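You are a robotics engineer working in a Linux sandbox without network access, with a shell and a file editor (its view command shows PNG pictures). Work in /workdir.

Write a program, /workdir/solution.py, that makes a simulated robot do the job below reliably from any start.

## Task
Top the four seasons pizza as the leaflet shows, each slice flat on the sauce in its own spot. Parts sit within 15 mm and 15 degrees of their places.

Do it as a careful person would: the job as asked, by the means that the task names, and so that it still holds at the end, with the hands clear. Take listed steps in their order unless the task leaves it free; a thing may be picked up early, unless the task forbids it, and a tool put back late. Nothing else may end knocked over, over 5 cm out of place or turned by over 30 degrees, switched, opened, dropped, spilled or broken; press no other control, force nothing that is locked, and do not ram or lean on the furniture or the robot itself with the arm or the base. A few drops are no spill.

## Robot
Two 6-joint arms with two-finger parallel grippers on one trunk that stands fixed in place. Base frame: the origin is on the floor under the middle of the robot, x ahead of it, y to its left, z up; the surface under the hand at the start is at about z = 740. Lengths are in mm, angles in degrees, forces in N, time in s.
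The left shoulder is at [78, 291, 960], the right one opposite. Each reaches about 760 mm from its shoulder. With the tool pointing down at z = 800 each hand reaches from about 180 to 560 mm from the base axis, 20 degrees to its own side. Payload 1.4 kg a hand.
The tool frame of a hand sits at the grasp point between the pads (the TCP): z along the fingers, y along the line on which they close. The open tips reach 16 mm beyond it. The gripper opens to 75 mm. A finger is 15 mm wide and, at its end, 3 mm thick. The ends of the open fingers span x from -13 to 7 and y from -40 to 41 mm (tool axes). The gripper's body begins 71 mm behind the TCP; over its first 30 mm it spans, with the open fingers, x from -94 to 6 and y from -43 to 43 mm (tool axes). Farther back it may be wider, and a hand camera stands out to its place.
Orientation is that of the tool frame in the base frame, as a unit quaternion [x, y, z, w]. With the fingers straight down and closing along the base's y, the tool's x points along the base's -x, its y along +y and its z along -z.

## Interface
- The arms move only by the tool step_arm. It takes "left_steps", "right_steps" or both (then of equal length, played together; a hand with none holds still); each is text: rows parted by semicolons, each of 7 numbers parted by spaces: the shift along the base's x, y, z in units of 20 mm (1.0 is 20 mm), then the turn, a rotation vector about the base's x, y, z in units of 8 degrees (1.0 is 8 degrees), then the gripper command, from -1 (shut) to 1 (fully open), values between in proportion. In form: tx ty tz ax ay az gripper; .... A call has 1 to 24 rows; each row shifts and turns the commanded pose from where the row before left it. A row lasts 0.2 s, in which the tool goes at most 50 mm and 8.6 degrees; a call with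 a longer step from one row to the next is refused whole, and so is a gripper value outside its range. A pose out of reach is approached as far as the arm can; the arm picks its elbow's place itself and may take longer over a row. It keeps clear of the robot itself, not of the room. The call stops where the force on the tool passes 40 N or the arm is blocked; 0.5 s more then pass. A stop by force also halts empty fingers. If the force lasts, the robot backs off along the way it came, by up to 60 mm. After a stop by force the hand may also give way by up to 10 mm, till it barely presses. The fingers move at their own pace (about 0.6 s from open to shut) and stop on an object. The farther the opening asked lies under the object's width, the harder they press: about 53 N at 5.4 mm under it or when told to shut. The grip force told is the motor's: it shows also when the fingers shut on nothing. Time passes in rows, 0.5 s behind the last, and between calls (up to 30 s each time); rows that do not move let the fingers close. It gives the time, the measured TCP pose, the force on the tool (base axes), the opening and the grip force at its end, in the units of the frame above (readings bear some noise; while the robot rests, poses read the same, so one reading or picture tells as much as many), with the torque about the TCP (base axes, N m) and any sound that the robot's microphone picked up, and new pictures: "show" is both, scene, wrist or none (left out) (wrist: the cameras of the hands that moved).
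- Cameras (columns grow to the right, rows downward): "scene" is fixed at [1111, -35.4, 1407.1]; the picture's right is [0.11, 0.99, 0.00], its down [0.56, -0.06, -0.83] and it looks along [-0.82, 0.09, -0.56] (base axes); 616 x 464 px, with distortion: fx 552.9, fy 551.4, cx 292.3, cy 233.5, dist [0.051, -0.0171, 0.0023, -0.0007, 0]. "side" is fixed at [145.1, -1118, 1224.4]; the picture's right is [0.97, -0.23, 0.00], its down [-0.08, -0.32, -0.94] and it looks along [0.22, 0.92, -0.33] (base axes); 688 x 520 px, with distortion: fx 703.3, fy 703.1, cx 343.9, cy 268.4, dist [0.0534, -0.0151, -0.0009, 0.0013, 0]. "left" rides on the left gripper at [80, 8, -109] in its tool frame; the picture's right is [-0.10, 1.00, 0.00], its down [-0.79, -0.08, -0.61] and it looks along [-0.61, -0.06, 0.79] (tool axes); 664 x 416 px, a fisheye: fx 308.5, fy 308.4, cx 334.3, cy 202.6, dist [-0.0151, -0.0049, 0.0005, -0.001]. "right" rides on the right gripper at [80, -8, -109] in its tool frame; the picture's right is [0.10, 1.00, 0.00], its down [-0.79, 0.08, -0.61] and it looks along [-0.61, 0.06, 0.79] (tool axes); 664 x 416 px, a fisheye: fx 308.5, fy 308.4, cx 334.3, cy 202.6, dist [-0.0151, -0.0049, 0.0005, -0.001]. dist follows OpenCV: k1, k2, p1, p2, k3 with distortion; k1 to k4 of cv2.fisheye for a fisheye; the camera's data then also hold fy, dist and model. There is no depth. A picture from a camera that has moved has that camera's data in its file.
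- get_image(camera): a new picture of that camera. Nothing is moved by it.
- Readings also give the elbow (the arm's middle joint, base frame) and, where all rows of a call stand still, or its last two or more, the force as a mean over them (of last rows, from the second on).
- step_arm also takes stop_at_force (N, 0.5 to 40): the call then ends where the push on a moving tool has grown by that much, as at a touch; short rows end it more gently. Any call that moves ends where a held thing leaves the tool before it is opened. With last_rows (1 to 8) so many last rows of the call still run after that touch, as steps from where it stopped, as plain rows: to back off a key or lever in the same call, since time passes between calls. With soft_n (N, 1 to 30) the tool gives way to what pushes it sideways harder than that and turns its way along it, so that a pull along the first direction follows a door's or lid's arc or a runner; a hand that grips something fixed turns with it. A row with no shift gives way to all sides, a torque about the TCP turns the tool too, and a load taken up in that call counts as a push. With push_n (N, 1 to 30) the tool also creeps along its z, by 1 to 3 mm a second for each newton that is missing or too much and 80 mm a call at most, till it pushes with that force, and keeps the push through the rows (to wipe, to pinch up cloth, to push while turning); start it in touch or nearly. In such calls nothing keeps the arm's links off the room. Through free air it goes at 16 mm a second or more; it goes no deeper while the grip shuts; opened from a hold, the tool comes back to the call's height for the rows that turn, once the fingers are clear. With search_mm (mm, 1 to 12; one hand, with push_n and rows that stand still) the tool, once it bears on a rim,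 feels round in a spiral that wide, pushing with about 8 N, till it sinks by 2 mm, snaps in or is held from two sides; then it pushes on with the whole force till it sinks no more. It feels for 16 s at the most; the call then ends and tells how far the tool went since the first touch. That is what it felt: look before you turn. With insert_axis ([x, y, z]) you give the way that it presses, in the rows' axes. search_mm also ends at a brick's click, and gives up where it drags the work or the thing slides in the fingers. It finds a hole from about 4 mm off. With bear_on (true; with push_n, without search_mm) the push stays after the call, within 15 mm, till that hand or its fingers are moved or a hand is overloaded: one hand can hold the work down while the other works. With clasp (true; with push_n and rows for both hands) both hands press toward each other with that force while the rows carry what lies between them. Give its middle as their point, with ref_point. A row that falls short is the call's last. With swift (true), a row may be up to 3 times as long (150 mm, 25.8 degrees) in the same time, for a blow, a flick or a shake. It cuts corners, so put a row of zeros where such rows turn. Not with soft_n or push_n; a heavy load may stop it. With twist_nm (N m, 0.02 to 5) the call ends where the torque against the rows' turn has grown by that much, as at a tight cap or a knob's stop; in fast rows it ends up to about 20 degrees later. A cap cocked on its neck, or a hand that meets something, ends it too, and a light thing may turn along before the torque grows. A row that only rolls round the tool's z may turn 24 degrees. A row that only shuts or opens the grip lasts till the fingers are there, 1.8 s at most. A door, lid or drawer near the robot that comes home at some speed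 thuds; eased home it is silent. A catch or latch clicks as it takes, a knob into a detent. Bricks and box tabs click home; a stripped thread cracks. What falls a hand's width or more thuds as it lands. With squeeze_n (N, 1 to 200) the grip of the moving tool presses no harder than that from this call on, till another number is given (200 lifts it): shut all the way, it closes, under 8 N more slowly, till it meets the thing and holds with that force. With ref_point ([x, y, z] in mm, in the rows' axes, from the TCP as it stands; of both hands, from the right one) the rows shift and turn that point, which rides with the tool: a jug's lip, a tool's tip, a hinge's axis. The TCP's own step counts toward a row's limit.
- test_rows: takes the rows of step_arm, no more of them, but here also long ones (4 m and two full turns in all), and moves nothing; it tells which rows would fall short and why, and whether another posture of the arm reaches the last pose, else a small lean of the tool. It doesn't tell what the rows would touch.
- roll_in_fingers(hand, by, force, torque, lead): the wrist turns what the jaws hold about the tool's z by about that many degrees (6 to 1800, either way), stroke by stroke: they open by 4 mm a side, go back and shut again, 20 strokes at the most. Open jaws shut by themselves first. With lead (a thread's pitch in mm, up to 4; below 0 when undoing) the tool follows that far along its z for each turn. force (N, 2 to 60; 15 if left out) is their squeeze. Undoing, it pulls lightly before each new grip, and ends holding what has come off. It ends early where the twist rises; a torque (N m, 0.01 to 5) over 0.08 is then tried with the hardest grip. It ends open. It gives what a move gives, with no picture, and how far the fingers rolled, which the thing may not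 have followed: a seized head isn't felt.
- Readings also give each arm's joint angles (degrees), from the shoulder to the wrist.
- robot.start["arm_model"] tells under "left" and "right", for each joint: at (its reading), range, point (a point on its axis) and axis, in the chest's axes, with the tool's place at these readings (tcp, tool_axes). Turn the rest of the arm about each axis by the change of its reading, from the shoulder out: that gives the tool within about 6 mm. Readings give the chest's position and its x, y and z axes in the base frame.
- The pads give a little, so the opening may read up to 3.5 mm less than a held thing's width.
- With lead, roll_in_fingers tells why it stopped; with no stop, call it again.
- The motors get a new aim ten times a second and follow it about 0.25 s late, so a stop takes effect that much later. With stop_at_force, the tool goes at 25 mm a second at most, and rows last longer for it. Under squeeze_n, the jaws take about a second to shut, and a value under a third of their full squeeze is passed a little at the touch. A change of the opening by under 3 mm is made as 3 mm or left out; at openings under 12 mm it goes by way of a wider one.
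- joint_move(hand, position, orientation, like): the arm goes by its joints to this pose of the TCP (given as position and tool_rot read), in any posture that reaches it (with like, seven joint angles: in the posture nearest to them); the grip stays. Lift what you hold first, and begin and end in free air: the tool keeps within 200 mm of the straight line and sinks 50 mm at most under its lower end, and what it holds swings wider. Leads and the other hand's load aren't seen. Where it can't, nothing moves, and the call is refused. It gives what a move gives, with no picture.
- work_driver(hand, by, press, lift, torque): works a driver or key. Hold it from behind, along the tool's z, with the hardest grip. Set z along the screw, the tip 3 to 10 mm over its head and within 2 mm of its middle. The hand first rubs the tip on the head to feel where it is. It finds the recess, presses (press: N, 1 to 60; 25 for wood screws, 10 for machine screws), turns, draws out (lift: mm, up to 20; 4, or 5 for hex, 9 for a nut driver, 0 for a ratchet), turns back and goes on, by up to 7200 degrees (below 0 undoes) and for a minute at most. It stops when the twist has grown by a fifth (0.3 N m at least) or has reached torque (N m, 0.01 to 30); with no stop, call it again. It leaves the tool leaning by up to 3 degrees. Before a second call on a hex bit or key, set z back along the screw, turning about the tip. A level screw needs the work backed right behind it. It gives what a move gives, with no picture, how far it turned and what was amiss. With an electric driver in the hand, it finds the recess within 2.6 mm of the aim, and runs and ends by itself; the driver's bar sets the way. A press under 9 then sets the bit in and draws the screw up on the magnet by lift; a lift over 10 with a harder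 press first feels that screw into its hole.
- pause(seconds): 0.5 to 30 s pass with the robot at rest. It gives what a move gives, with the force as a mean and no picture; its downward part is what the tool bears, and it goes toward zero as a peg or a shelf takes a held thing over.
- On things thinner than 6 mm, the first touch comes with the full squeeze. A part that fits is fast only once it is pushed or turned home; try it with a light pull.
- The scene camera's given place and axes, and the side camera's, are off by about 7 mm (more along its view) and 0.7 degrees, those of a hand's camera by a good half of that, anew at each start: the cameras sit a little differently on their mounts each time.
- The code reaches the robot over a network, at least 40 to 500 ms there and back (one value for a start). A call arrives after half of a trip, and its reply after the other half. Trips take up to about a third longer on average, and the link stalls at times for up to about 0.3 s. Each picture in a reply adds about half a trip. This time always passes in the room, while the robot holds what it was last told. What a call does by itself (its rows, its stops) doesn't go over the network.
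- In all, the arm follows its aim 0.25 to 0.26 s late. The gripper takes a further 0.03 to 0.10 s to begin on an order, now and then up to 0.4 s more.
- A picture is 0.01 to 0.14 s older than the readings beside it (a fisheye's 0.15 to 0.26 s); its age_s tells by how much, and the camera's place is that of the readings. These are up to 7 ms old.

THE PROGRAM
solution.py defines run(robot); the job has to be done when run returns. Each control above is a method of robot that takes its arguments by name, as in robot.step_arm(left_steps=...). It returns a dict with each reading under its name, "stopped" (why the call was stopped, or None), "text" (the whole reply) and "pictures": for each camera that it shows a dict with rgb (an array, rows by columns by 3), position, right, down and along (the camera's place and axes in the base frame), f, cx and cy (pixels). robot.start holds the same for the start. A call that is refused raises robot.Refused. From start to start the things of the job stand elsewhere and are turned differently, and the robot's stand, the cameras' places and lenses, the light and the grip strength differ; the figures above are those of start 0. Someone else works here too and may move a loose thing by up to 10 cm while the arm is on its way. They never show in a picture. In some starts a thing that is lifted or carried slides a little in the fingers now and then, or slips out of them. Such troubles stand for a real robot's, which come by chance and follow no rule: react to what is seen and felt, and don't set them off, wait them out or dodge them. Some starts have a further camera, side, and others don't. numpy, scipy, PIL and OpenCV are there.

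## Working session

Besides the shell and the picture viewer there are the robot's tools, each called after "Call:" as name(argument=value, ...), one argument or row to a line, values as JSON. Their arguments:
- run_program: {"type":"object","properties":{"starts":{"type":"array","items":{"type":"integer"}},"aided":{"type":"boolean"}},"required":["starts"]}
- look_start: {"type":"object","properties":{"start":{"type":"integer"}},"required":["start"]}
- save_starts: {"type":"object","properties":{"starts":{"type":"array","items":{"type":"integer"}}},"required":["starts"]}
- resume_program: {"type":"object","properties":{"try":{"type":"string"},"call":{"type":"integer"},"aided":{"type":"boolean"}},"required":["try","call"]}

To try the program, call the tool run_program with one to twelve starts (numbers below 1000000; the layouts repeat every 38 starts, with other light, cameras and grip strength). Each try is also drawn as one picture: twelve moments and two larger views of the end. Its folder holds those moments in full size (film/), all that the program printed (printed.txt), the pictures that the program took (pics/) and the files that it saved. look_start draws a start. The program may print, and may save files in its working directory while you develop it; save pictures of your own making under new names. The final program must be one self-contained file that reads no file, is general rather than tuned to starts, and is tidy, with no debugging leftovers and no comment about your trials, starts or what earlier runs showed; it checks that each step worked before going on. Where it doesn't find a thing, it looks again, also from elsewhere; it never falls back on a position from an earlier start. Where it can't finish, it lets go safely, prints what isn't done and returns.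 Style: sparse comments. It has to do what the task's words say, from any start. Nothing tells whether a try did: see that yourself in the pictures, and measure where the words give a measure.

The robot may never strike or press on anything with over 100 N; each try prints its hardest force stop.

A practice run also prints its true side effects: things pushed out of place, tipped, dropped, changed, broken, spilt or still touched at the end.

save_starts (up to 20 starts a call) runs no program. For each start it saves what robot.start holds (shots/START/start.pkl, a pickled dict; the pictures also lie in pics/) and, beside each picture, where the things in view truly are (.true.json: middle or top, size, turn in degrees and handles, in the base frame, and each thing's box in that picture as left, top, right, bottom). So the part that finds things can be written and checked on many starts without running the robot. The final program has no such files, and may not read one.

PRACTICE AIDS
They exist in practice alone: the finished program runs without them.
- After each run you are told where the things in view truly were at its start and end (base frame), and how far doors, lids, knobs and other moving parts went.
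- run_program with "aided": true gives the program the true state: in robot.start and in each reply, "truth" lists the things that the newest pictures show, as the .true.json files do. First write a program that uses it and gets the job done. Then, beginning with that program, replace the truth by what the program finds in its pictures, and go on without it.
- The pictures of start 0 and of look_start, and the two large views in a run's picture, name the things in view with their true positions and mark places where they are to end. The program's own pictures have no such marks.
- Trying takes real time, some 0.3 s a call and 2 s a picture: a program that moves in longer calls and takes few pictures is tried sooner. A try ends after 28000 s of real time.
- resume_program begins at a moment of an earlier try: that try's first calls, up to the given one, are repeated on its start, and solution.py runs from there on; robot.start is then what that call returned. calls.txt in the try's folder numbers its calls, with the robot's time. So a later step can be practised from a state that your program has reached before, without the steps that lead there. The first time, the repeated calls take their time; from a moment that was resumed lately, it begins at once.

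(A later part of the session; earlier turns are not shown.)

```bash
cd /workdir; cat build.sh; wc -l src/*; ls runs
```

```text
#!/bin/sh
# ./build.sh [dev]
cd /workdir; cat src/a_geom.py src/b_arm.py src/c_view.py src/d_shapes.py src/e_world.py src/f_hand.py src/g_job.py > solution.py
[ -n "$1" ] && cat src/z_dev.py >> solution.py
[ -n "$2" ] && cat "$2" >> solution.py
python3 -m py_compile solution.py && wc -l solution.py
   87 src/a_geom.py
   76 src/b_arm.py
  177 src/c_view.py
  334 src/d_shapes.py
  268 src/e_world.py
  219 src/f_hand.py
  403 src/g_job.py
   73 src/z_dev.py
 1637 total
002_start1
004_start0
005_start0
006_start0
006_start14
006_start5
007_start0
008_start0
009_start0
010_start0
011_start0
012_start0
012_start1
012_start2
013_start0
013_start3
014_start0
015_start0
015_start4
```

```bash
cd /workdir; cat src/a_geom.py src/b_arm.py src/c_view.py
```

```text
"""Tops the four seasons pizza as the leaflet shows.  Lengths in mm, base frame."""
import contextlib
import functools

import cv2
import numpy as np
from scipy.linalg import block_diag
from scipy.spatial.transform import Rotation

UP = np.array([0.0, 0.0, 1.0])


def polar(radius, degrees):
    a = np.radians(degrees)
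    return np.stack([radius * np.cos(a), radius * np.sin(a)], axis=-1)


def bearing(v):
    return np.degrees(np.arctan2(v[..., 1], v[..., 0]))


def wrap(degrees):
    return (degrees + 180.0) % 360.0 - 180.0


def turned(points, degrees):
    c, s = polar(1.0, degrees)
    return np.asarray(points) @ np.array([[c, s], [-s, c]])


def lifted(xy, z):
    xy = np.asarray(xy, float)
    return np.concatenate([xy, np.broadcast_to(z, xy.shape[:-1])[..., None]], axis=-1)


def square(half, step):
    ticks = step * np.arange(-int(half / step), int(half / step) + 1)
    return np.stack(np.meshgrid(ticks, ticks, indexing="ij"), axis=-1)


def norm(v):
    return np.linalg.norm(v, axis=-1)


def unit(v):
    return v / np.maximum(norm(v), 1e-9)[..., None]


def spin(vector):
    return cv2.Rodrigues(np.asarray(vector, float))[0]


def spin_of(matrix):
    return Rotation.from_matrix(matrix).as_rotvec()


def moved(pose, step):
    """The pose shifted by step[:3] and turned in place by step[3:] degrees."""
    return pose[0] + step[:3], spin(np.radians(step[3:])) @ pose[1]


def carry(lever):
    """Takes a body's small shift and turn to those of a point `lever` away on it."""
    matrix = np.eye(6)
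    matrix[:3, 3:] = np.radians(np.cross(np.eye(3), lever)).T
    return matrix


def step_between(old, new):
    return np.r_[new[0] - old[0], np.degrees(spin_of(new[1] @ np.linalg.inv(old[1])))]


def joined(outer, inner):
    return outer[0] + outer[1] @ inner[0], outer[1] @ inner[1]


def inverted(pose):
    return -pose[0] @ pose[1], pose[1].T


def placed(pose, points):
    return pose[0] + np.asarray(points) @ pose[1].T


def attitude(yaw, pitch):
    """Tool axes with a level closing line, heading `yaw`, fingers `pitch` ahead of straight down."""
    return spin(UP * np.radians(yaw)) @ spin([0, -np.radians(pitch), 0]) @ np.diag([-1.0, 1.0, -1.0])


class Arm:
    """Kinematics of one arm: as its motors read, and as it truly stands."""

    # Mean and spread of: joint zeros, sag, backlash, tool shift and turn, base shift and turn,
    # and what is left over in the present posture.
    ERROR_MEAN = np.r_[[0] * 6, 0, .05, .05, .04, .04, 0, -.12, 0, 0, -.02, -.06, -.05,
                       0, 0, -3, [0] * 3, 0, 0, -3, 0, -.8, 0, [0] * 6]
    ERROR_SPREAD = np.r_[.5, .6, .6, 3, 2.5, 3.5, 0, [.05] * 4, 0, [.04] * 6,
                         [1.5] * 3, [.4] * 3, 12, 6, 5, [.5] * 3, [.6] * 3, [.1] * 3]
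    LINK_KG = np.array([0, 1.4, 1.0, 0.5, 0.4, 0.7])

    def __init__(self, start, side):
        model = start["arm_model"][side]
        chest, axes = np.array(start["chest position"]), np.array(start["chest axes"])
        self.joints = [i for i, (low, high) in enumerate(model["range"]) if high > low]
        self.rest = np.radians(model["at"])[self.joints]
        self.limits = np.radians(model["range"])[self.joints]
        self.points = np.array(model["point"])[self.joints] @ axes + chest
        self.axes = unit(np.array(model["axis"])[self.joints] @ axes)
        self.tcp = np.array(model["tcp"]) @ axes + chest
        self.tool = Rotation.from_matrix((np.array(model["tool_axes"]) @ axes).T).as_matrix()
        self.foot = self.points[0]

    def forward(self, q):
        R, t, points, axes = np.eye(3), np.zeros(3), [], []
        for point, axis, angle in zip(self.points, self.axes, q - self.rest):
            points.append(R @ point + t)
            axes.append(R @ axis)
            R = R @ spin(axis * angle)
            t = points[-1] - R @ point
        return R @ self.tcp + t, R @ self.tool, np.array(points), np.array(axes)

    def slopes(self, q):
        """The tool's shift and turn for a degree of each joint."""
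        t, _, points, axes = self.forward(q)
        return np.vstack([np.radians(np.cross(axes, t - points).T), axes.T])

    @staticmethod
    def sticking(q):
        """Degrees by which friction makes the joints trail their aim."""
        return np.array([0.17, 0.24 + 0.27 * q[1], 0.26, 0.22, 0.18, 0.2])

    def true_pose(self, q, slack, errors):
        """The tool's pose at these readings; `slack` is the way each joint last turned."""
        zeros, sag, play, at_tool, at_base, rest = errors.reshape(6, 6)
        t, R, points, axes = self.forward(q)
        middles = np.vstack([(points[:3] + points[1:4]) / 2, points[4:], t + R @ [-44, 0, -100]])
        levers = (middles[None] - points[:, None]) @ np.cross(np.eye(3), -0.00981 * UP)
        torques = np.triu(np.einsum("jki,ji->jk", levers, axes)) @ self.LINK_KG
        t, R = self.forward(q + np.radians(zeros + sag * torques + play * slack))[:2]
        lean = spin(np.radians(at_base[3:]))
        t = lean @ (t + R @ at_tool[:3] - self.foot) + self.foot + at_base[:3] + rest[:3]
        return t, spin(np.radians(rest[3:])) @ lean @ R @ spin(np.radians(at_tool[3:]))

    def inverse(self, goal, slack, errors, margin):
        """Readings that truly give a pose, with the elbow bent and off the limits, or None."""
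        low, high = self.limits.T + np.radians([[margin], [-margin]])
        low[2] = np.radians(24 + margin)
        heading = bearing(goal[0] - self.foot)
        roll = wrap(bearing(goal[1][:, 1]) - 90 - heading)
        q = np.radians([heading * self.axes[0, 2], 40, 70, 50, 90, roll * self.axes[5, 2]])
        nearest, weights = np.inf, np.repeat([1, 3.5], 3)
        for count in range(25):
            q = np.clip(q, low, high)
            miss = step_between(self.true_pose(q, slack, errors), goal) * weights
            if norm(miss) < 0.3:
                return q
            if count > 4 and norm(miss) > 0.9 * nearest:
                return None
            nearest = norm(miss)
            J = np.degrees(self.slopes(q)) * weights[:, None]
            step = np.linalg.solve(J.T @ J + 25 * np.eye(6), J.T @ miss)
            q = q + step * min(1.0, 0.5 / abs(step).max())
        return None


# A finger's corners in tool axes, y counted outward from its pad.
NEAR_TIP, FAR_TIP = np.array([7.4, 2.05, 13.35]), np.array([-5.3, 0.0, 16.6])
KNEE, SHOULDER = np.array([8.5, 6.2, -14.7]), np.array([8.7, 20.7, -50.0])
FAR_EDGE = np.array([-48.2, 0.0, -45.0])
PAD, CAMERA_MIDDLE = np.array([1.0, 0.0, 10.0]), np.array([87.0, 0.0, -119.0])


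def eye_of(view, pose):
    return placed(inverted(pose), view.pose[0])


def tints(rgb):
    """Log colour: red over green, blue over green, and brightness."""
    log = np.log(rgb + 6)
    return log[..., 0] - log[..., 1], log[..., 2] - log[..., 1], log.mean(-1)


class View:
    """A picture of a hand's fisheye camera, which stands at `pose`."""

    def __init__(self, picture, pose, gains=1.0):
        self.pose = pose
        self.focal = np.array([picture["f"], picture["fy"]])
        self.middle = np.array([picture["cx"], picture["cy"]])
        self.lens = np.r_[np.array(picture["dist"], float)[::-1], 1.0]
        self.rgb = (picture["rgb"] * gains).astype(np.float32)
        rows, columns = np.indices(self.rgb.shape[:2])
        inside = np.hypot(columns - self.middle[0], rows - self.middle[1]) < 1.02 * self.focal[0]
        self.free = np.pad(inside[3:-3, 3:-3], 3).astype(np.uint8)

    def project(self, points):
        c = (points - self.pose[0]) @ self.pose[1]
        across = np.maximum(norm(c[..., :2]), 1e-9)
        angle = np.minimum(np.arctan2(across, c[..., 2]), 1.5)
        radius = angle * np.polyval(self.lens, angle ** 2)
        return c[..., :2] * (radius / across)[..., None] * self.focal + self.middle

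    def sample(self, pixels, image=None):
        image = self.rgb if image is None else image
        grid = np.asarray(pixels, np.float32)
        shape = grid.shape[:-1]
        values = cv2.remap(image, grid.reshape(-1, shape[-1], 2), None, cv2.INTER_LINEAR)
        return values.reshape(shape + image.shape[2:])

    def shows(self, pixels):
        return self.sample(pixels, self.free) > 0

    def cover(self, points, border=2):
        hull = cv2.convexHull(self.project(points).round().astype(np.int32))
        cv2.fillConvexPoly(self.free, hull, 0)
        cv2.polylines(self.free, [hull], True, 0, 2 * border)

    @contextlib.contextmanager
    def without(self, hulls):
        free = self.free.copy()
        for hull in hulls:
            self.cover(hull)
        yield
        self.free = free

    def cover_gripper(self, tool, opening):
        tip = [NEAR_TIP, NEAR_TIP * [1, 0, 1], FAR_TIP, KNEE, FAR_EDGE]
        root = [KNEE, SHOULDER, [9, 28, -62], [9, 28, -75], [-66, 0, -70], FAR_EDGE]
        for part in (tip, root):
            for side in (1, -1):
                self.cover(placed(tool, (np.array(part) + [0, opening / 2, 0]) * [1, side, 1]))
        self.free[int(self.project(placed(tool, [9, 0, -56]))[1]):] = 0

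    def from_above(self, middle, z, half, step=1.0):
        """The level plane z round `middle`: its points, their colours, and which are in sight."""
        points = middle + square(half, step)
        pixels = self.project(lifted(points, z))
        return points, self.sample(pixels), self.shows(pixels)

    def white_balance(self, middle, z):
        """Gains that make the commonest grey of a level plane neutral."""
        _, colours, seen = self.from_above(middle, z, 300, 6)
        tint, grey = np.stack(tints(colours[seen])[:2], axis=-1), np.zeros(2)
        for radius in (0.3, 0.2, 0.1, 0.06, 0.04):
            alike = tint[norm(tint - grey) < radius]
            grey = np.median(alike, axis=0) if len(alike) else grey
        return np.exp([-grey[0], 0, -grey[1]])

    def edges(self, points, tangents, falling, reach):
        """Where `falling` of the colours drops most steeply across an outline.

        Gives the pixels, the outward normals there, and how far each can be trusted (0 to 1).
        """
        pixels = self.project(points)
        along = unit(self.project(points + 0.1 * tangents) - pixels)
        normals = np.c_[-along[:, 1], along[:, 0]]
        offsets = np.arange(-reach - 2, reach + 2.1, 0.5)
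        lines = pixels[:, None] + offsets[:, None] * normals[:, None]
        colours = (self.sample(lines + 0.7 * along[:, None]) + self.sample(lines - 0.7 * along[:, None])) / 2
        level = falling(colours)
        drop = level[:, :-4] - level[:, 4:]
        before = level[:, :5].max(1, keepdims=True) - np.c_[level[:, :1], level[:, :-5]]
        k = (drop / (1 + np.maximum(before / 25, 0) ** 2)).argmax(1)
        i, last = np.arange(len(k)), drop.shape[1] - 2
        for _ in range(4):
            k = np.clip(k, 1, last)
            k += np.stack([drop[i, k - 1], drop[i, k], drop[i, k + 1]]).argmax(0) - 1
        peaked = (k >= 1) & (k <= last)
        k = np.clip(k, 1, last)
        a, b, c = drop[i, k - 1], drop[i, k], drop[i, k + 1]
        offset = offsets[k + 2] + 0.25 * np.clip((a - c) / np.minimum(a - 2 * b + c, -1e-6), -2, 2)
        found = pixels + offset[:, None] * normals
        return found, normals, np.clip(b / 10 - 0.3, 0, 1) * peaked * self.shows(found)


class Fit:
    """The pose at which a shape's outline best matches a picture, searched from a guess."""

    def __init__(self, view, shape, guess, spread, reaches=(7, 4, 3, 2)):
        self.pose = guess
        prior = np.diag(1 / np.square(spread))
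        for reach in reaches:
            local, found, normals, trust = shape.match(view, self.pose, reach)

            def misses(pose):
                return ((view.project(placed(pose, local)) - found) * normals).sum(1)

            miss = misses(self.pose)
            J = np.array([misses(moved(self.pose, d)) - miss for d in 0.01 * np.eye(6)]).T * 100
            step, away = np.zeros(6), step_between(guess, self.pose)
            for scale in np.geomspace(reach, reach / 4, 5):
                weight = trust / (1 + ((miss + J @ step) / scale) ** 2) / shape.blur ** 2
                self.information = J.T * weight @ J
                step = -np.linalg.solve(self.information + prior, J.T @ (weight * miss) + prior @ away)
            self.pose = moved(self.pose, step)
        miss = miss + J @ step
        self.pull = J.T @ (weight * miss)
        in_sight = view.shows(view.project(placed(self.pose, local)))
        self.sight = in_sight.mean()
        self.support = ((abs(miss) < 1) * np.minimum(2 * trust, 1)).sum() / max(in_sight.sum(), 1)


class Outlined:
    """A shape known by `points` on its outline, their `tangents`, and what is `falling` across it."""

    blur = 0.5

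    def outline(self, eye):
        return self.points, self.tangents

    def match(self, view, pose, reach):
        points, tangents = self.outline(eye_of(view, pose))
        return points, *view.edges(placed(pose, points), tangents @ pose[1].T, self.falling(view, pose), reach)


class Fingers(Outlined):
    def __init__(self, opening):
        pad_tip = NEAR_TIP * [1, 0, 1]
        runs = [(pad_tip, NEAR_TIP, .4, .6, 3), (NEAR_TIP, KNEE, .08, .92, 12),
                (KNEE, SHOULDER, .08, .85, 10), (FAR_TIP, pad_tip, .3, .7, 3),
                (FAR_EDGE, FAR_TIP, .3, .95, 12)]
        points = np.vstack([a + np.linspace(low, high, n)[:, None] * (b - a) for a, b, low, high, n in runs])
        tangents = np.vstack([[unit(a - b)] * n for a, b, _, _, n in runs])
        points[:, 1] += opening / 2
        self.points = np.vstack([points, points * [1, -1, 1]])
        self.tangents = np.vstack([tangents, tangents * [-1, 1, -1]])

    def falling(self, view, pose):
        return lambda colours: -colours.mean(-1)

    def locate(self, view):
        """Their pose in a view whose camera stands at its nominal place in tool axes."""
        pixels = view.project(self.points)
        along = unit(view.project(self.points + 0.1 * self.tangents) - pixels)
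        out = 4 * np.c_[-along[:, 1], along[:, 0]]
        shifts = np.mgrid[-16:17:1.5, -16:17:1.5, -8:9:8].reshape(3, -1).T @ view.pose[1].T
        pixels = view.project(self.points + shifts[:, None])
        contrast = tints(view.sample(pixels + out))[2] - tints(view.sample(pixels - out))[2]
        shift = shifts[np.clip(contrast, -0.3, 0.4).sum(1).argmax()]
        return Fit(view, self, (shift, np.eye(3)), [6, 6, 6, .3, .3, .3], (8, 5, 3, 2, 2))
```

```bash
cd /workdir; cat src/d_shapes.py src/e_world.py
```

```text
TABLE, TRAY, BOARD_TOP, SAUCE = 740.0, 744.0, 753.0, 761.0
SINK = 1.0  # of a slice into the sauce
CLEAR = 792.0  # fingertips at this height carry a slice over the crust and the toppings
LOOSE = (8, 8, 8, 5, 5, 15)  # how far a fit may stray from its guess: shift and turn
WORK_AREA = np.array([[165, -520], [780, 640]])
TRUNK_EDGE = np.array([150.0, 840.0])  # x and z


def ring_kernel(inner, outer, step):
    radii = norm(square(outer, step))
    kernel = ((radii >= inner) & (radii <= outer)).astype(np.float32)
    return kernel / kernel.sum()


def filtered(image, kernel):
    return cv2.filter2D(image.astype(np.float32), -1, kernel, borderType=cv2.BORDER_CONSTANT)


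def peaks(score, least):
    """Rows and columns of the local maxima, the highest first."""
    score = score.astype(np.float32)
    rows, columns = np.nonzero((score > least) & (score == cv2.dilate(score, np.ones((13, 13)))))
    order = np.argsort(-score[rows, columns])
    return rows[order], columns[order]


def mean_over(image, seen, kernel):
    """The kernel's mean of the pixels in sight, and their share."""
    share = filtered(seen, kernel)
    return filtered(image * seen[..., None], kernel) / np.maximum(share, 1e-3)[..., None], share


class Disc(Outlined):
    """A round thing known by its size and tint. Its frame sits in the middle of its face."""

    turns = (0,)
    within, beyond = 0.85, 1.5
    least_sight, least_support = 0.5, 0.65
    turn_doubt, sight_range, rise = (2.0, 2.0, 100.0), 450, 0
    channels = np.eye(3, dtype=np.float32)

    def __init__(self, name, radius, face, height, red, blue):
        self.name, self.radius, self.face, self.height = name, radius, face, height
        self.red, self.blue = red, blue
        self.core, self.halo = face - 2, radius + 4
        angles = np.arange(0, 360, 7.5)
        self.footprint = polar(radius, np.arange(0, 360, 5))
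        self.points, self.tangents = lifted(polar(face, angles), 0), lifted(polar(1, angles + 90), 0)

    def distance(self, xy):
        return norm(xy) - self.radius

    def colour(self, view, pose, scale):
        """The usual colour along the outline, drawn at this scale."""
        pixels = view.project(placed(pose, self.outline(eye_of(view, pose))[0] * [scale, scale, 1]))
        colours = view.sample(pixels)[view.shows(pixels)]
        return np.median(colours, axis=0) if len(colours) else np.zeros(3)

    def falling(self, view, pose):
        face = self.colour(view, pose, self.within)
        return lambda colours: -norm(colours - face)

    def tinted(self, face):
        red, blue, _ = tints(face)
        return (red > self.red[0]) & (red < self.red[1]) & (blue > self.blue[0]) & (blue < self.blue[1])

    def contrast(self, log_face, log_ground):
        return norm((log_face - log_ground) @ self.channels)

    def stands_out(self, view, pose):
        face, ground = (self.colour(view, pose, scale) for scale in (self.within, self.beyond))
        return self.tinted(face) * self.contrast(np.log(face + 6), np.log(ground + 6))

    def looks_right(self, view, pose):
        return self.stands_out(view, pose) > 0.1

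    def patches(self, view, middle, z, span):
        """Places near `middle` with an even patch of this size and tint, the clearest first."""
        step = max(1.5, self.face / 25)
        points, colours, seen = view.from_above(middle, z, span + self.halo, step)
        log = np.log(colours + 6)
        squares = norm(log @ self.channels) ** 2
        means, share = mean_over(np.dstack([log, squares]), seen, ring_kernel(0, self.core, step))
        face = means[..., :3]
        mottle = np.sqrt(abs(means[..., 3] - norm(face @ self.channels) ** 2))
        smooth, known = mean_over(log, seen, ring_kernel(0, 1.5 * step, step))
        near = (norm(points - middle) < span) & (norm(points - view.pose[0][:2]) < 1.6 * (view.pose[0][2] - z))
        i, j = np.nonzero(self.tinted(np.exp(face) - 6) & (share > 0.5) & near)
        di, dj = polar(self.halo / step, np.arange(0, 360, 30)[:, None]).round().astype(int).transpose(2, 0, 1)
        around = np.clip(i + di, 0, len(log) - 1), np.clip(j + dj, 0, len(log) - 1)
        known = known[around] > 0.9
        contrast = np.sort(np.where(known, self.contrast(face[i, j], smooth[around]), 0.25), axis=0)
        score = np.zeros(seen.shape, np.float32)
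        score[i, j] = (contrast[1:6].mean(0) - 0.5 * mottle[i, j]) * (known.sum(0) > 5)
        return points[peaks(score, 0.04)]

    def align(self, view, pose, span=10):
        """The shift and turn of a rough pose that give the most contrast along the outline."""
        falling = self.falling(view, pose)
        shifts = lifted(square(span, 2).reshape(-1, 2), 0)
        choices = []
        for turn in self.turns:
            trial = moved(pose, np.r_[0, 0, 0, turn * UP])
            points, tangents = self.outline(eye_of(view, trial))
            inner, outer = (view.project(placed(trial, points + side * np.cross(tangents, UP)) + shifts[:, None])
                            for side in (-2, 2))
            drop = np.clip(falling(view.sample(inner)) - falling(view.sample(outer)), -40, 40)
            score = (drop * view.shows(inner) * view.shows(outer)).sum(1)
            choices.append((score.max(), (trial[0] + shifts[score.argmax()], trial[1])))
        return max(choices, key=lambda choice: choice[0])[1]

    def measure(self, view, guess, spread=LOOSE, reaches=(7, 4, 3, 2)):
        """The fit from a close guess, or None if the picture doesn't bear it out."""
        fit = Fit(view, self, guess, spread, reaches)
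        good = fit.sight > self.least_sight and fit.support > self.least_support
        return fit if good and self.looks_right(view, fit.pose) else None

    def bias(self, view, pose):
        """Covariance of the errors that all points of an outline share."""
        ray = pose[0] - view.pose[0]
        pixel = self.blur * norm(ray) / view.focal[0]
        shift = (0.6 * pixel) ** 2 * (np.eye(3) + np.outer(ray, ray) / self.face ** 2)
        return block_diag(shift, np.diag(np.square(self.turn_doubt)))

    def search(self, view, middle, z, span, tries=4):
        for place in self.patches(view, middle, z, span)[:tries]:
            fit = self.measure(view, self.align(view, (lifted(place, z), np.eye(3))))
            if fit:
                yield fit


class Pale(Disc):
    def contrast(self, log_face, log_ground):
        return (log_face - log_ground)[..., :2].mean(-1)


class Seeds:
    """The five seed chambers in a tomato's face."""

    blur = 0.4
    YELLOW = np.array([-0.2, 1.0, -0.8], np.float32)
    CHAMBER, TURNS = np.array([10.15, 0]), np.arange(0, 360, 72)

    def __init__(self):
        seeds = [-0.5, 2.4], [-0.5, -2.4], [1.8, 0]
        self.template = np.float32(sum(np.exp(-norm(square(5.5, 0.25) - seed) ** 2 / 2.5) for seed in seeds))
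        self.grids = lifted([turned(self.CHAMBER + square(9, 0.25), turn) for turn in self.TURNS], 0)
        self.points = lifted(polar(self.CHAMBER[0], np.repeat(self.TURNS, 2)), 0)

    def match(self, view, pose, reach):
        found, scores = [], []
        for pixels in view.project(placed(pose, self.grids)):
            score = cv2.matchTemplate(view.sample(pixels) @ self.YELLOW, self.template, cv2.TM_CCOEFF_NORMED)
            row, column = np.add(np.unravel_index(score.argmax(), score.shape), len(self.template) // 2)
            found += [pixels[row, column]] * 2
            scores += [score.max()] * 2
        trust = np.clip((np.array(scores) - 0.4) / 0.3, 0, 1) * view.shows(found)
        return self.points, np.array(found), np.tile(np.eye(2), (5, 1)), trust

    def rosettes(self, view, middle, z, span):
        """Places and turns at which a ring shows five even beats of yellow."""
        points, colours, seen = view.from_above(middle, z, span + 25)
        fine, coarse = (mean_over(colours, seen, ring_kernel(0, radius, 1))[0] for radius in (3, 7))
        beats, ring = (fine - coarse) @ self.YELLOW * seen, ring_kernel(8, 13, 1)
        phases = polar(1, 5 * bearing(square(13, 1)))
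        wave = np.dstack([filtered(beats, ring * phases[..., k]) for k in (0, 1)])
        score = norm(wave) * np.sqrt(2 / (filtered(beats ** 2, ring) + 1))
        best = peaks(score * (norm(points - middle) < span), 0.5)
        return zip(points[best], bearing(wave[best]) / 5)


class Tomato(Disc):
    """Its outline is lost against the sauce, where only its seeds tell."""

    SEEDS = Seeds()

    def looks_right(self, view, pose):
        face, ground = (tints(self.colour(view, pose, scale))[0] for scale in (self.within, self.beyond))
        return super().looks_right(view, pose) and ground < min(0.35, face - 0.15)

    def by_seeds(self, view, pose, span, spread, tries):
        for place, turn in list(self.SEEDS.rosettes(view, pose[0][:2], pose[0][2], span))[:tries]:
            turn = wrap(5 * (turn - bearing(pose[1][:, 0]))) / 5
            guess = lifted(place, pose[0][2]), pose[1] @ spin(UP * np.radians(turn))
            fit = Fit(view, self.SEEDS, guess, spread, (4, 3, 3))
            if fit.sight > self.least_sight and fit.support > 0.75 and self.tinted(self.colour(view, fit.pose, 0.85)):
                yield fit

    def measure(self, view, guess, spread=LOOSE):
        return next(self.by_seeds(view, guess, 8, spread, 1), None) or super().measure(view, guess, spread)

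    def search(self, view, middle, z, span, tries=4):
        yield from self.by_seeds(view, (lifted(middle, z), np.eye(3)), min(span, 250), LOOSE, tries)
        yield from super().search(view, middle, z, span, tries)


class Olive(Disc):
    """Dark all over, so its outline takes in the near side down to the foot."""

    blur = 0.9
    beyond, least_support = 1.7, 0.55

    def outline(self, eye):
        facing = np.cross(self.tangents, UP) @ eye > 0
        return self.points - np.where(facing, self.height - 2, 1.5)[:, None] * UP, self.tangents

    def falling(self, view, pose):
        ground = self.colour(view, pose, self.beyond)
        return lambda colours: np.maximum(ground - colours, 0).max(-1)

    def contrast(self, log_face, log_ground):
        return (log_ground - log_face).max(-1) - 0.2

    def looks_right(self, view, pose):
        rings = polar(np.array([[1.2], [2.4], [6.0]]), np.arange(0, 360, 30))
        light = tints(view.sample(view.project(placed(pose, lifted(rings, 0)))))[2]
        return super().looks_right(view, pose) and light[:2].min() < np.percentile(light[2], 25) - 0.12


class Mushroom(Disc):
    """A half round cap toward its x, on a square stem."""

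    turns = range(0, 360, 15)
    within, least_support, turn_doubt = 0.3, 0.75, (2.0, 2.0, 2.0)
    channels = np.array([[1.5], [0], [-1.5]], np.float32)
    EDGE, STEM = -3.5, 13.0

    def __init__(self, *sizes):
        super().__init__(*sizes)
        self.core, self.halo = 8, 26
        stem, angles = self.STEM, np.linspace(-80, 80, 24)
        runs = [([0, 17], [0, 9]), ([-3, stem / 2], [-11, stem / 2]), ([-stem, 4.5], [-stem, -4.5]),
                ([-11, -stem / 2], [-3, -stem / 2]), ([0, -9], [0, -17])]
        points = np.vstack([polar(self.face, angles)] + [np.linspace(a, b, 5) for a, b in runs])
        tangents = np.vstack([polar(1, angles + 90)] + [[unit(np.subtract(b, a))] * 5 for a, b in runs])
        self.points, self.tangents = lifted(points + [self.EDGE, 0], 0), lifted(tangents, 0)
        corners = [[-stem, stem / 2], [-stem, -stem / 2]]
        self.footprint = np.vstack([polar(self.radius, np.arange(-90, 91, 5)), corners]) + [self.EDGE, 0]

    def distance(self, xy):
        xy = xy - [self.EDGE, 0]
        cap = np.maximum(norm(xy) - self.radius, -xy[..., 0])
        return np.minimum(cap, abs(xy + [self.STEM / 2, 0]).max(-1) - self.STEM / 2)


class Wide(Disc):
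    """A disc that others hide in part, found by the tint of a band inside its outline."""

    def patches(self, view, middle, z, span):
        points, colours, seen = view.from_above(middle, z, span + self.face + 15, 3.0)
        own = np.where(self.tinted(colours), 1.0, -self.against) * seen
        inner = filtered(own, ring_kernel(self.face - self.band, self.face, 3.0))
        outer = filtered(own, ring_kernel(self.face + 1, self.face + 15, 3.0))
        score = (inner - np.maximum(outer, -inner)) * (norm(points - middle) < span) * (inner > 0)
        return points[peaks(score, 0.02)][:2]


class Base(Wide):
    """The pizza base, seen by the foot of its crust, whose waves tell how it is turned."""

    least_sight, least_support = 0.25, 0.5
    within, beyond, band, against = 0.97, 1.1, 30, 0.5
    turn_doubt, sight_range, rise = (0.3, 0.3, 0.3), 480, 9

    def __init__(self, *sizes):
        super().__init__(*sizes)
        angles = np.arange(0, 360, 3.0)
        self.points = lifted(polar(self.face + self.waves(angles), angles), 0)
        self.tangents = unit(np.roll(self.points, -1, 0) - np.roll(self.points, 1, 0))

    @staticmethod
    def waves(degrees):
        a = np.radians(degrees)
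        return 0.65 * np.cos(5 * a) - 0.25 * np.cos(11 * a) + 0.42 * np.sin(11 * a)

    def distance(self, xy):
        return abs(norm(xy) - 116) - 9.5

    def outline(self, eye):
        bare = np.cross(self.tangents, UP) @ eye - self.face < 0.35 * eye[2]
        bare[::20] |= ~bare.any()
        return self.points[bare], self.tangents[bare]

    def falling(self, view, pose):
        return lambda colours: colours @ np.array([0.7, -1.5, 0.5])

    def align(self, view, pose, span=10):
        pose = Fit(view, self, super().align(view, pose, span), [15, 15, 20, 5, 5, 0.1], (14, 9, 6, 4)).pose
        points, tangents = self.outline(eye_of(view, pose))
        angles = bearing(points)
        circle = [placed(pose, lifted(polar(self.face + more, angles), 0)) for more in (0, 1)]
        found, normals, trust = view.edges(circle[0], tangents @ pose[1].T, self.falling(view, pose), 4)
        pixels = view.project(circle[0])
        scale = ((view.project(circle[1]) - pixels) * normals).sum(1)
        turns = np.arange(0, 360, 2.0)
        misses = ((found - pixels) * normals).sum(1) - scale * self.waves(angles - turns[:, None])
        smooth = np.c_[scale, polar(scale, angles), polar(scale, 2 * angles)] * trust[:, None]
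        misses = misses * trust - misses * trust @ np.linalg.pinv(smooth).T @ smooth.T
        cost = np.log1p((misses / 0.5) ** 2).sum(1)
        return moved(pose, np.r_[0, 0, 0, turns[cost.argmin()] * UP])


class Board(Wide):
    """Mostly hidden under the base, so that only an arc of it shows."""

    blur = 1.0
    least_sight, least_support = 0.2, 0.6
    within, beyond, band, against = 0.97, 1.05, 15, 1.0

    def falling(self, view, pose):
        return lambda colours: colours[..., 0] - colours[..., 2]

    def measure(self, view, guess):
        return super().measure(view, guess, (12, 12, 6, 1, 1, 1), (10, 6, 4, 3))


BASE = Base("base", 125, 105.6, 8, (0.4, 1.6), (-0.45, 0.15))
BOARD = Board("board", 136, 136, 13, (0.15, 0.58), (-0.9, -0.2))
MOZZARELLA = Pale("mozzarella", 23, 22.4, 13, (-0.07, 0.15), (-0.18, 0.02))
TOMATO = Tomato("tomato", 20, 19.1, 11, (0.22, 1.4), (-0.55, 0.1))
MUSHROOM = Mushroom("mushroom", 20, 18.4, 11, (-0.02, 0.26), (-0.36, -0.04))
COURGETTE = Pale("courgette", 18, 15.5, 11, (-0.22, 0.09), (-0.7, -0.11))
OLIVE = Olive("olive", 9.3, 8.8, 11, (-0.2, 0.45), (-0.25, 0.28))

# The leaflet's steps in their order, with the places it shows: distance and bearing from the
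# middle of the base, 0 degrees being up in the leaflet and straight ahead of the robot.
LEAFLET = [(MOZZARELLA, [(0, 0)]),
           (TOMATO, [(47.5, 45), (83.5, 64), (83.5, 26)]),
           (MUSHROOM, [(46.2, -46.6), (82.7, -65.1), (81.9, -26.6)]),
           (COURGETTE, [(47.5, -135), (83.5, -116), (83.5, -154)]),
           (OLIVE, [(49.5, 135), (84, 112), (84, 135), (84, 158)])]
LEAFLET_UP = 90.0  # in the frame of the base's waves


class Thing:
    def __init__(self, shape, pose):
        self.shape, self.pose = shape, pose
        self.sightings, self.misses, self.failed_yaws = [], 0, []

    def seen_in(self, view):
        return bool(self.sightings) and self.sightings[-1][0] is view

    @property
    def xy(self):
        return self.pose[0][:2]

    @property
    def yaw(self):
        return bearing(self.pose[1][:, 0])

    @property
    def floor(self):
        return self.pose[0][2] - self.shape.height

    def distance(self, xy):
        return self.shape.distance(turned(xy - self.xy, -self.yaw))

    def hull(self):
        rim = self.shape.footprint
        return placed(self.pose, np.vstack([lifted(rim, self.shape.rise), lifted(rim, -self.shape.height)]))

    def room_to_rims(self, xy, view, middle):
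        """How far points are from straight edges near the thing, such as a tray's rim."""
        blind = view.free.copy()
        cv2.fillConvexPoly(blind, cv2.convexHull(view.project(self.hull() - self.pose[0] + middle)
                                                 .round().astype(np.int32)), 0)
        angles, offsets = np.arange(0, 360, 3), np.arange(self.shape.radius - 3, self.shape.radius + 25)
        grid = (polar(offsets, angles[:, None])[:, :, None]
                + polar(np.arange(-45, 46, 3), angles[:, None] + 90)[:, None])
        ray = middle - view.pose[0]
        foot = middle - ray / ray[2] * (middle[2] - self.pose[0][2])
        pixels = view.project(lifted(foot[:2] + grid, self.floor + 5))
        light, seen = tints(view.sample(pixels))[2], view.sample(pixels, cv2.erode(blind, np.ones((7, 7)))) > 0
        seen = seen[:, 2:] & seen[:, :-2]
        steps = np.clip(light[:, 2:] - light[:, :-2], -0.2, 0.2) * seen
        rows, columns = np.nonzero(abs(steps.sum(-1)) > 0.075 * np.maximum(seen.sum(-1), 20))
        return np.min(offsets[columns + 1] - (xy - self.xy) @ polar(1, angles[rows]).T, axis=-1, initial=30)


class World:
    """One Kalman filter over both arms' errors and the poses of all things on the table."""

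    def __init__(self):
        self.errors = np.tile(Arm.ERROR_MEAN, 2)
        self.doubt = np.diag(np.tile(Arm.ERROR_SPREAD, 2) ** 2)
        self.things, self.laid = [], []

    def all_of(self, shape):
        return [thing for thing in self.things if thing.shape is shape]

    @property
    def base(self):
        return next(iter(self.all_of(BASE)), None)

    def slices(self):
        return [thing for thing in self.things if not isinstance(thing.shape, Wide)]

    def toppings(self):
        """The slices that lie on the base."""
        return [thing for thing in self.slices()
                if self.base and norm(thing.xy - self.base.xy) < BASE.radius and thing.floor > BOARD_TOP]

    def room(self, xy, z, without=None):
        """How far points at height z are from the things that reach above them."""
        tall = [thing for thing in self.things if thing is not without and thing.pose[0][2] + thing.shape.rise > z]
        return np.min([np.full(xy.shape[:-1], 30.0)] + [thing.distance(xy) for thing in tall], axis=0)

    def slots(self, thing):
        return len(self.errors) + 6 * self.things.index(thing) + np.arange(6)

    def add(self, thing, spread, carrier=None):
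        grown = np.eye(len(self.doubt) + 6, len(self.doubt))
        if carrier:
            grown[-6:, self.slots(carrier)] = carry(thing.pose[0] - carrier.pose[0])
        self.doubt = grown @ self.doubt @ grown.T
        self.things.append(thing)
        self.loosen(thing, spread)

    def lay(self, shape, pose):
        self.add(Thing(shape, pose), [2.5, 2.5, 0.5, 0.7, 0.7, 4], self.base)

    def forget(self, thing):
        slots = self.slots(thing)
        self.doubt = np.delete(np.delete(self.doubt, slots, 0), slots, 1)
        self.things.remove(thing)

    def forget_base(self):
        """Drops the base, keeping in mind how the toppings lie on it."""
        if self.base:
            self.laid = [(thing.shape, joined(inverted(self.base.pose), thing.pose)) for thing in self.toppings()]
            for thing in self.toppings() + [self.base]:
                self.forget(thing)

    def restore_toppings(self):
        if self.base:
            for thing in self.slices():
                if norm(thing.xy - self.base.xy) < BASE.radius + 10:
                    self.forget(thing)
            for shape, pose in self.laid:
                self.lay(shape, joined(self.base.pose, pose))

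    def loosen(self, thing, spread):
        self.doubt[self.slots(thing), self.slots(thing)] += np.square(spread)

    def drift(self, hand, degrees):
        """What is left of an arm's error belongs to its posture, and fades as that changes."""
        kept, slots = 0.98 * np.exp(-degrees / 25), hand.slots[-6:]
        self.errors[slots] *= kept
        self.doubt[slots] *= kept
        self.doubt[:, slots] *= kept
        self.doubt[slots, slots] += (1 - kept ** 2) * Arm.ERROR_SPREAD[-6:] ** 2

    def sensitivity(self, hand, thing):
        """How the thing's pose, as the camera sees it, changes with the filter's state."""
        H = np.zeros((6, len(self.doubt)))
        H[:, self.slots(thing)] = np.eye(6)
        H[:, hand.slots] = -carry(thing.pose[0] - hand.view.pose[0]) @ hand.camera_slopes
        return H

    def absorb(self, hand, thing, fit):
        """Takes in a sighting, unless it is too far from what was expected."""
        values, axes = np.linalg.eigh(fit.information)
        axes, values = axes.T[values > 2e-3], values[values > 2e-3]
        miss = axes @ step_between(thing.pose, fit.pose) - axes @ fit.pull / values
        noise = np.diag(1 / values) + axes @ thing.shape.bias(hand.view, fit.pose) @ axes.T
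        H = axes @ self.sensitivity(hand, thing)
        S = H @ self.doubt @ H.T + noise
        if miss @ np.linalg.solve(S, miss) > 22:
            return False
        gain = np.linalg.solve(S, H @ self.doubt).T
        self.doubt -= gain @ S @ gain.T
        step = gain @ miss
        self.errors += step[:len(self.errors)]
        for other in self.things:
            other.pose = moved(other.pose, step[self.slots(other)])
        thing.sightings, thing.misses = thing.sightings[-2:] + [(hand.view, fit.pose)], 0
        hand.view.pose = joined(hand.pose(), hand.mount)
        return True

    def levels(self, shape, xy):
        """The heights at which a face may lie there, the likeliest first, with their spread and tilt."""
        if shape is BASE:
            return [(SAUCE + 0.3, 0.8, 0.7), (SAUCE, 5, 4)]
        if shape is BOARD:
            return [(BOARD_TOP, 0.5, 0.2)]
        top, base = shape.height, self.base
        if base and norm(xy - base.xy) < BASE.face:
            return [(SAUCE - SINK + top, 0.6, 0.7), (SAUCE + top + 6, 4, 12)]
        flat = (TABLE + 2 + top, 2.5, 0.7) if shape is TOMATO else (TRAY + top, 1.0, 0.7)
        return [flat, (BOARD_TOP + top, 8, 12)]

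    def admit(self, hand, thing, fit):
        ray = fit.pose[0] - hand.view.pose[0]
        near = norm(ray) < 260 or thing.shape is BASE
        for z, spread, tilt in self.levels(thing.shape, fit.pose[0][:2])[:1 + near]:
            thing.pose = (hand.view.pose[0] + ray * (z - hand.view.pose[0][2]) / ray[2],
                          spin(UP * np.radians(bearing(fit.pose[1][:, 0]))))
            self.add(thing, [30, 30, spread, tilt, tilt, 30])
            if self.absorb(hand, thing, fit) and thing.floor > TABLE - 4:
                return True
            self.forget(thing)
        return False

    def doubt_about(self, hand, thing):
        H = self.sensitivity(hand, thing)[:3]
        return np.sqrt(np.trace(H @ self.doubt @ H.T))

    def sighting(self, hand, thing):
        """How much of a thing is in this picture, and its fit there if one is found."""
        view, shape = hand.view, thing.shape
        outline = placed(thing.pose, shape.outline(eye_of(view, thing.pose))[0])
        sight = view.shows(view.project(outline)).mean()
        if sight < shape.least_sight or norm(thing.pose[0] - view.pose[0]) > shape.sight_range:
            return 0, None
        doubt = self.doubt_about(hand, thing)
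        fit = shape.measure(view, thing.pose) if doubt < 6 else None
        if not fit and (doubt < 10 or isinstance(shape, Wide)):  # else a slice may be mistaken for its neighbour
            span = 12 + 3 * doubt if isinstance(shape, Wide) else 24
            fit = next(shape.search(view, thing.xy, thing.pose[0][2], span, 2), None)
            fit = fit and (shape.measure(view, (fit.pose[0], thing.pose[1])) or fit)
        return sight, fit

    def track_base(self, hand):
        base = self.base
        with hand.view.without(thing.hull() for thing in self.toppings()):
            sight, fit = self.sighting(hand, base)
            overhead = sight > 0.3 and norm(hand.view.pose[0][:2] - base.xy) < 190
            if fit and self.absorb(hand, base, fit) or not overhead:
                return
            if fit and norm(step_between(base.pose, fit.pose)) < 6:
                for thing in self.toppings() + [base]:
                    self.loosen(thing, [3, 3, 0.3, 0.3, 0.3, 2])
                if self.absorb(hand, base, fit):
                    return
            base.misses += 1
            if fit or base.misses > 1 or not BASE.looks_right(hand.view, base.pose):
                self.forget_base()

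    def track(self, hand, thing):
        """Follows a slice. Only a clear, close look may tell that it has gone or lies otherwise."""
        sight, fit = self.sighting(hand, thing)
        distance = norm(thing.pose[0] - hand.view.pose[0])
        if fit and self.absorb(hand, thing, fit) or sight < 0.8 or distance > 320:
            return
        if not fit:
            thing.misses += distance < 230
            gone = self.doubt_about(hand, thing) < 5 and thing.shape.stands_out(hand.view, thing.pose) < 0.04
            if gone or thing.misses > bool(thing.sightings):
                self.forget(thing)
        elif distance < 230:
            self.loosen(thing, [6, 6, 0, 0, 0, 10])
            if not self.absorb(hand, thing, fit):
                self.forget(thing)
                self.admit(hand, thing, fit)

    def discover(self, hand, shape, count):
        """Looks over the whole picture for things of a kind, till `count` of them are known."""
        view, base = hand.view, self.base
        ahead = view.pose[0][:2] + 160 * unit(view.pose[1][:2, 2])
        areas = [(ahead, TRAY + shape.height, 380)]
        if shape is BASE:
            areas = [(ahead, SAUCE, 300)]
        elif shape is BOARD:
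            areas = [(base.xy, BOARD_TOP, 170)]
        elif base:
            areas.append((base.xy, SAUCE + shape.height, BASE.radius))
        for middle, z, span in areas:
            if len(self.all_of(shape)) >= count:
                return
            for fit in shape.search(view, middle, z, span, count + 6):
                place = fit.pose[0]
                taken = any(norm(np.cross(thing.pose[0] - view.pose[0], unit(place - view.pose[0])))
                            < 1.2 * shape.face + 2 * self.doubt_about(hand, thing) for thing in self.all_of(shape))
                on_table = (WORK_AREA[0] < place[:2]).all() and (place[:2] < WORK_AREA[1]).all()
                plain = (fit.sight > shape.least_sight + 0.2 and fit.support > shape.least_support + 0.15
                         and norm(place - view.pose[0]) < shape.sight_range)
                if on_table and plain and not taken and len(self.all_of(shape)) < count:
                    self.admit(hand, Thing(shape, fit.pose), fit)

    def observe(self, hand):
        for thing in self.things:
            self.loosen(thing, [0.1, 0.1, 0.03, 0.02, 0.02, 0.05])
        view = hand.view
        if self.base:
            self.track_base(hand)
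        if not self.base:
            self.discover(hand, BASE, 1)
            self.restore_toppings()
        for thing in sorted(self.slices(), key=lambda thing: norm(thing.pose[0] - view.pose[0])):
            self.track(hand, thing)
        if not self.base:
            return
        for shape, places in LEAFLET:
            self.discover(hand, shape, len(places) - (hand.held is not None and hand.held.shape is shape))
        with view.without([self.base.hull()]):
            for board in self.all_of(BOARD):
                fit = self.sighting(hand, board)[1]
                if fit and not self.absorb(hand, board, fit) and fit.sight > board.shape.least_sight + 0.2:
                    self.forget(board)
            self.discover(hand, BOARD, 1)
```

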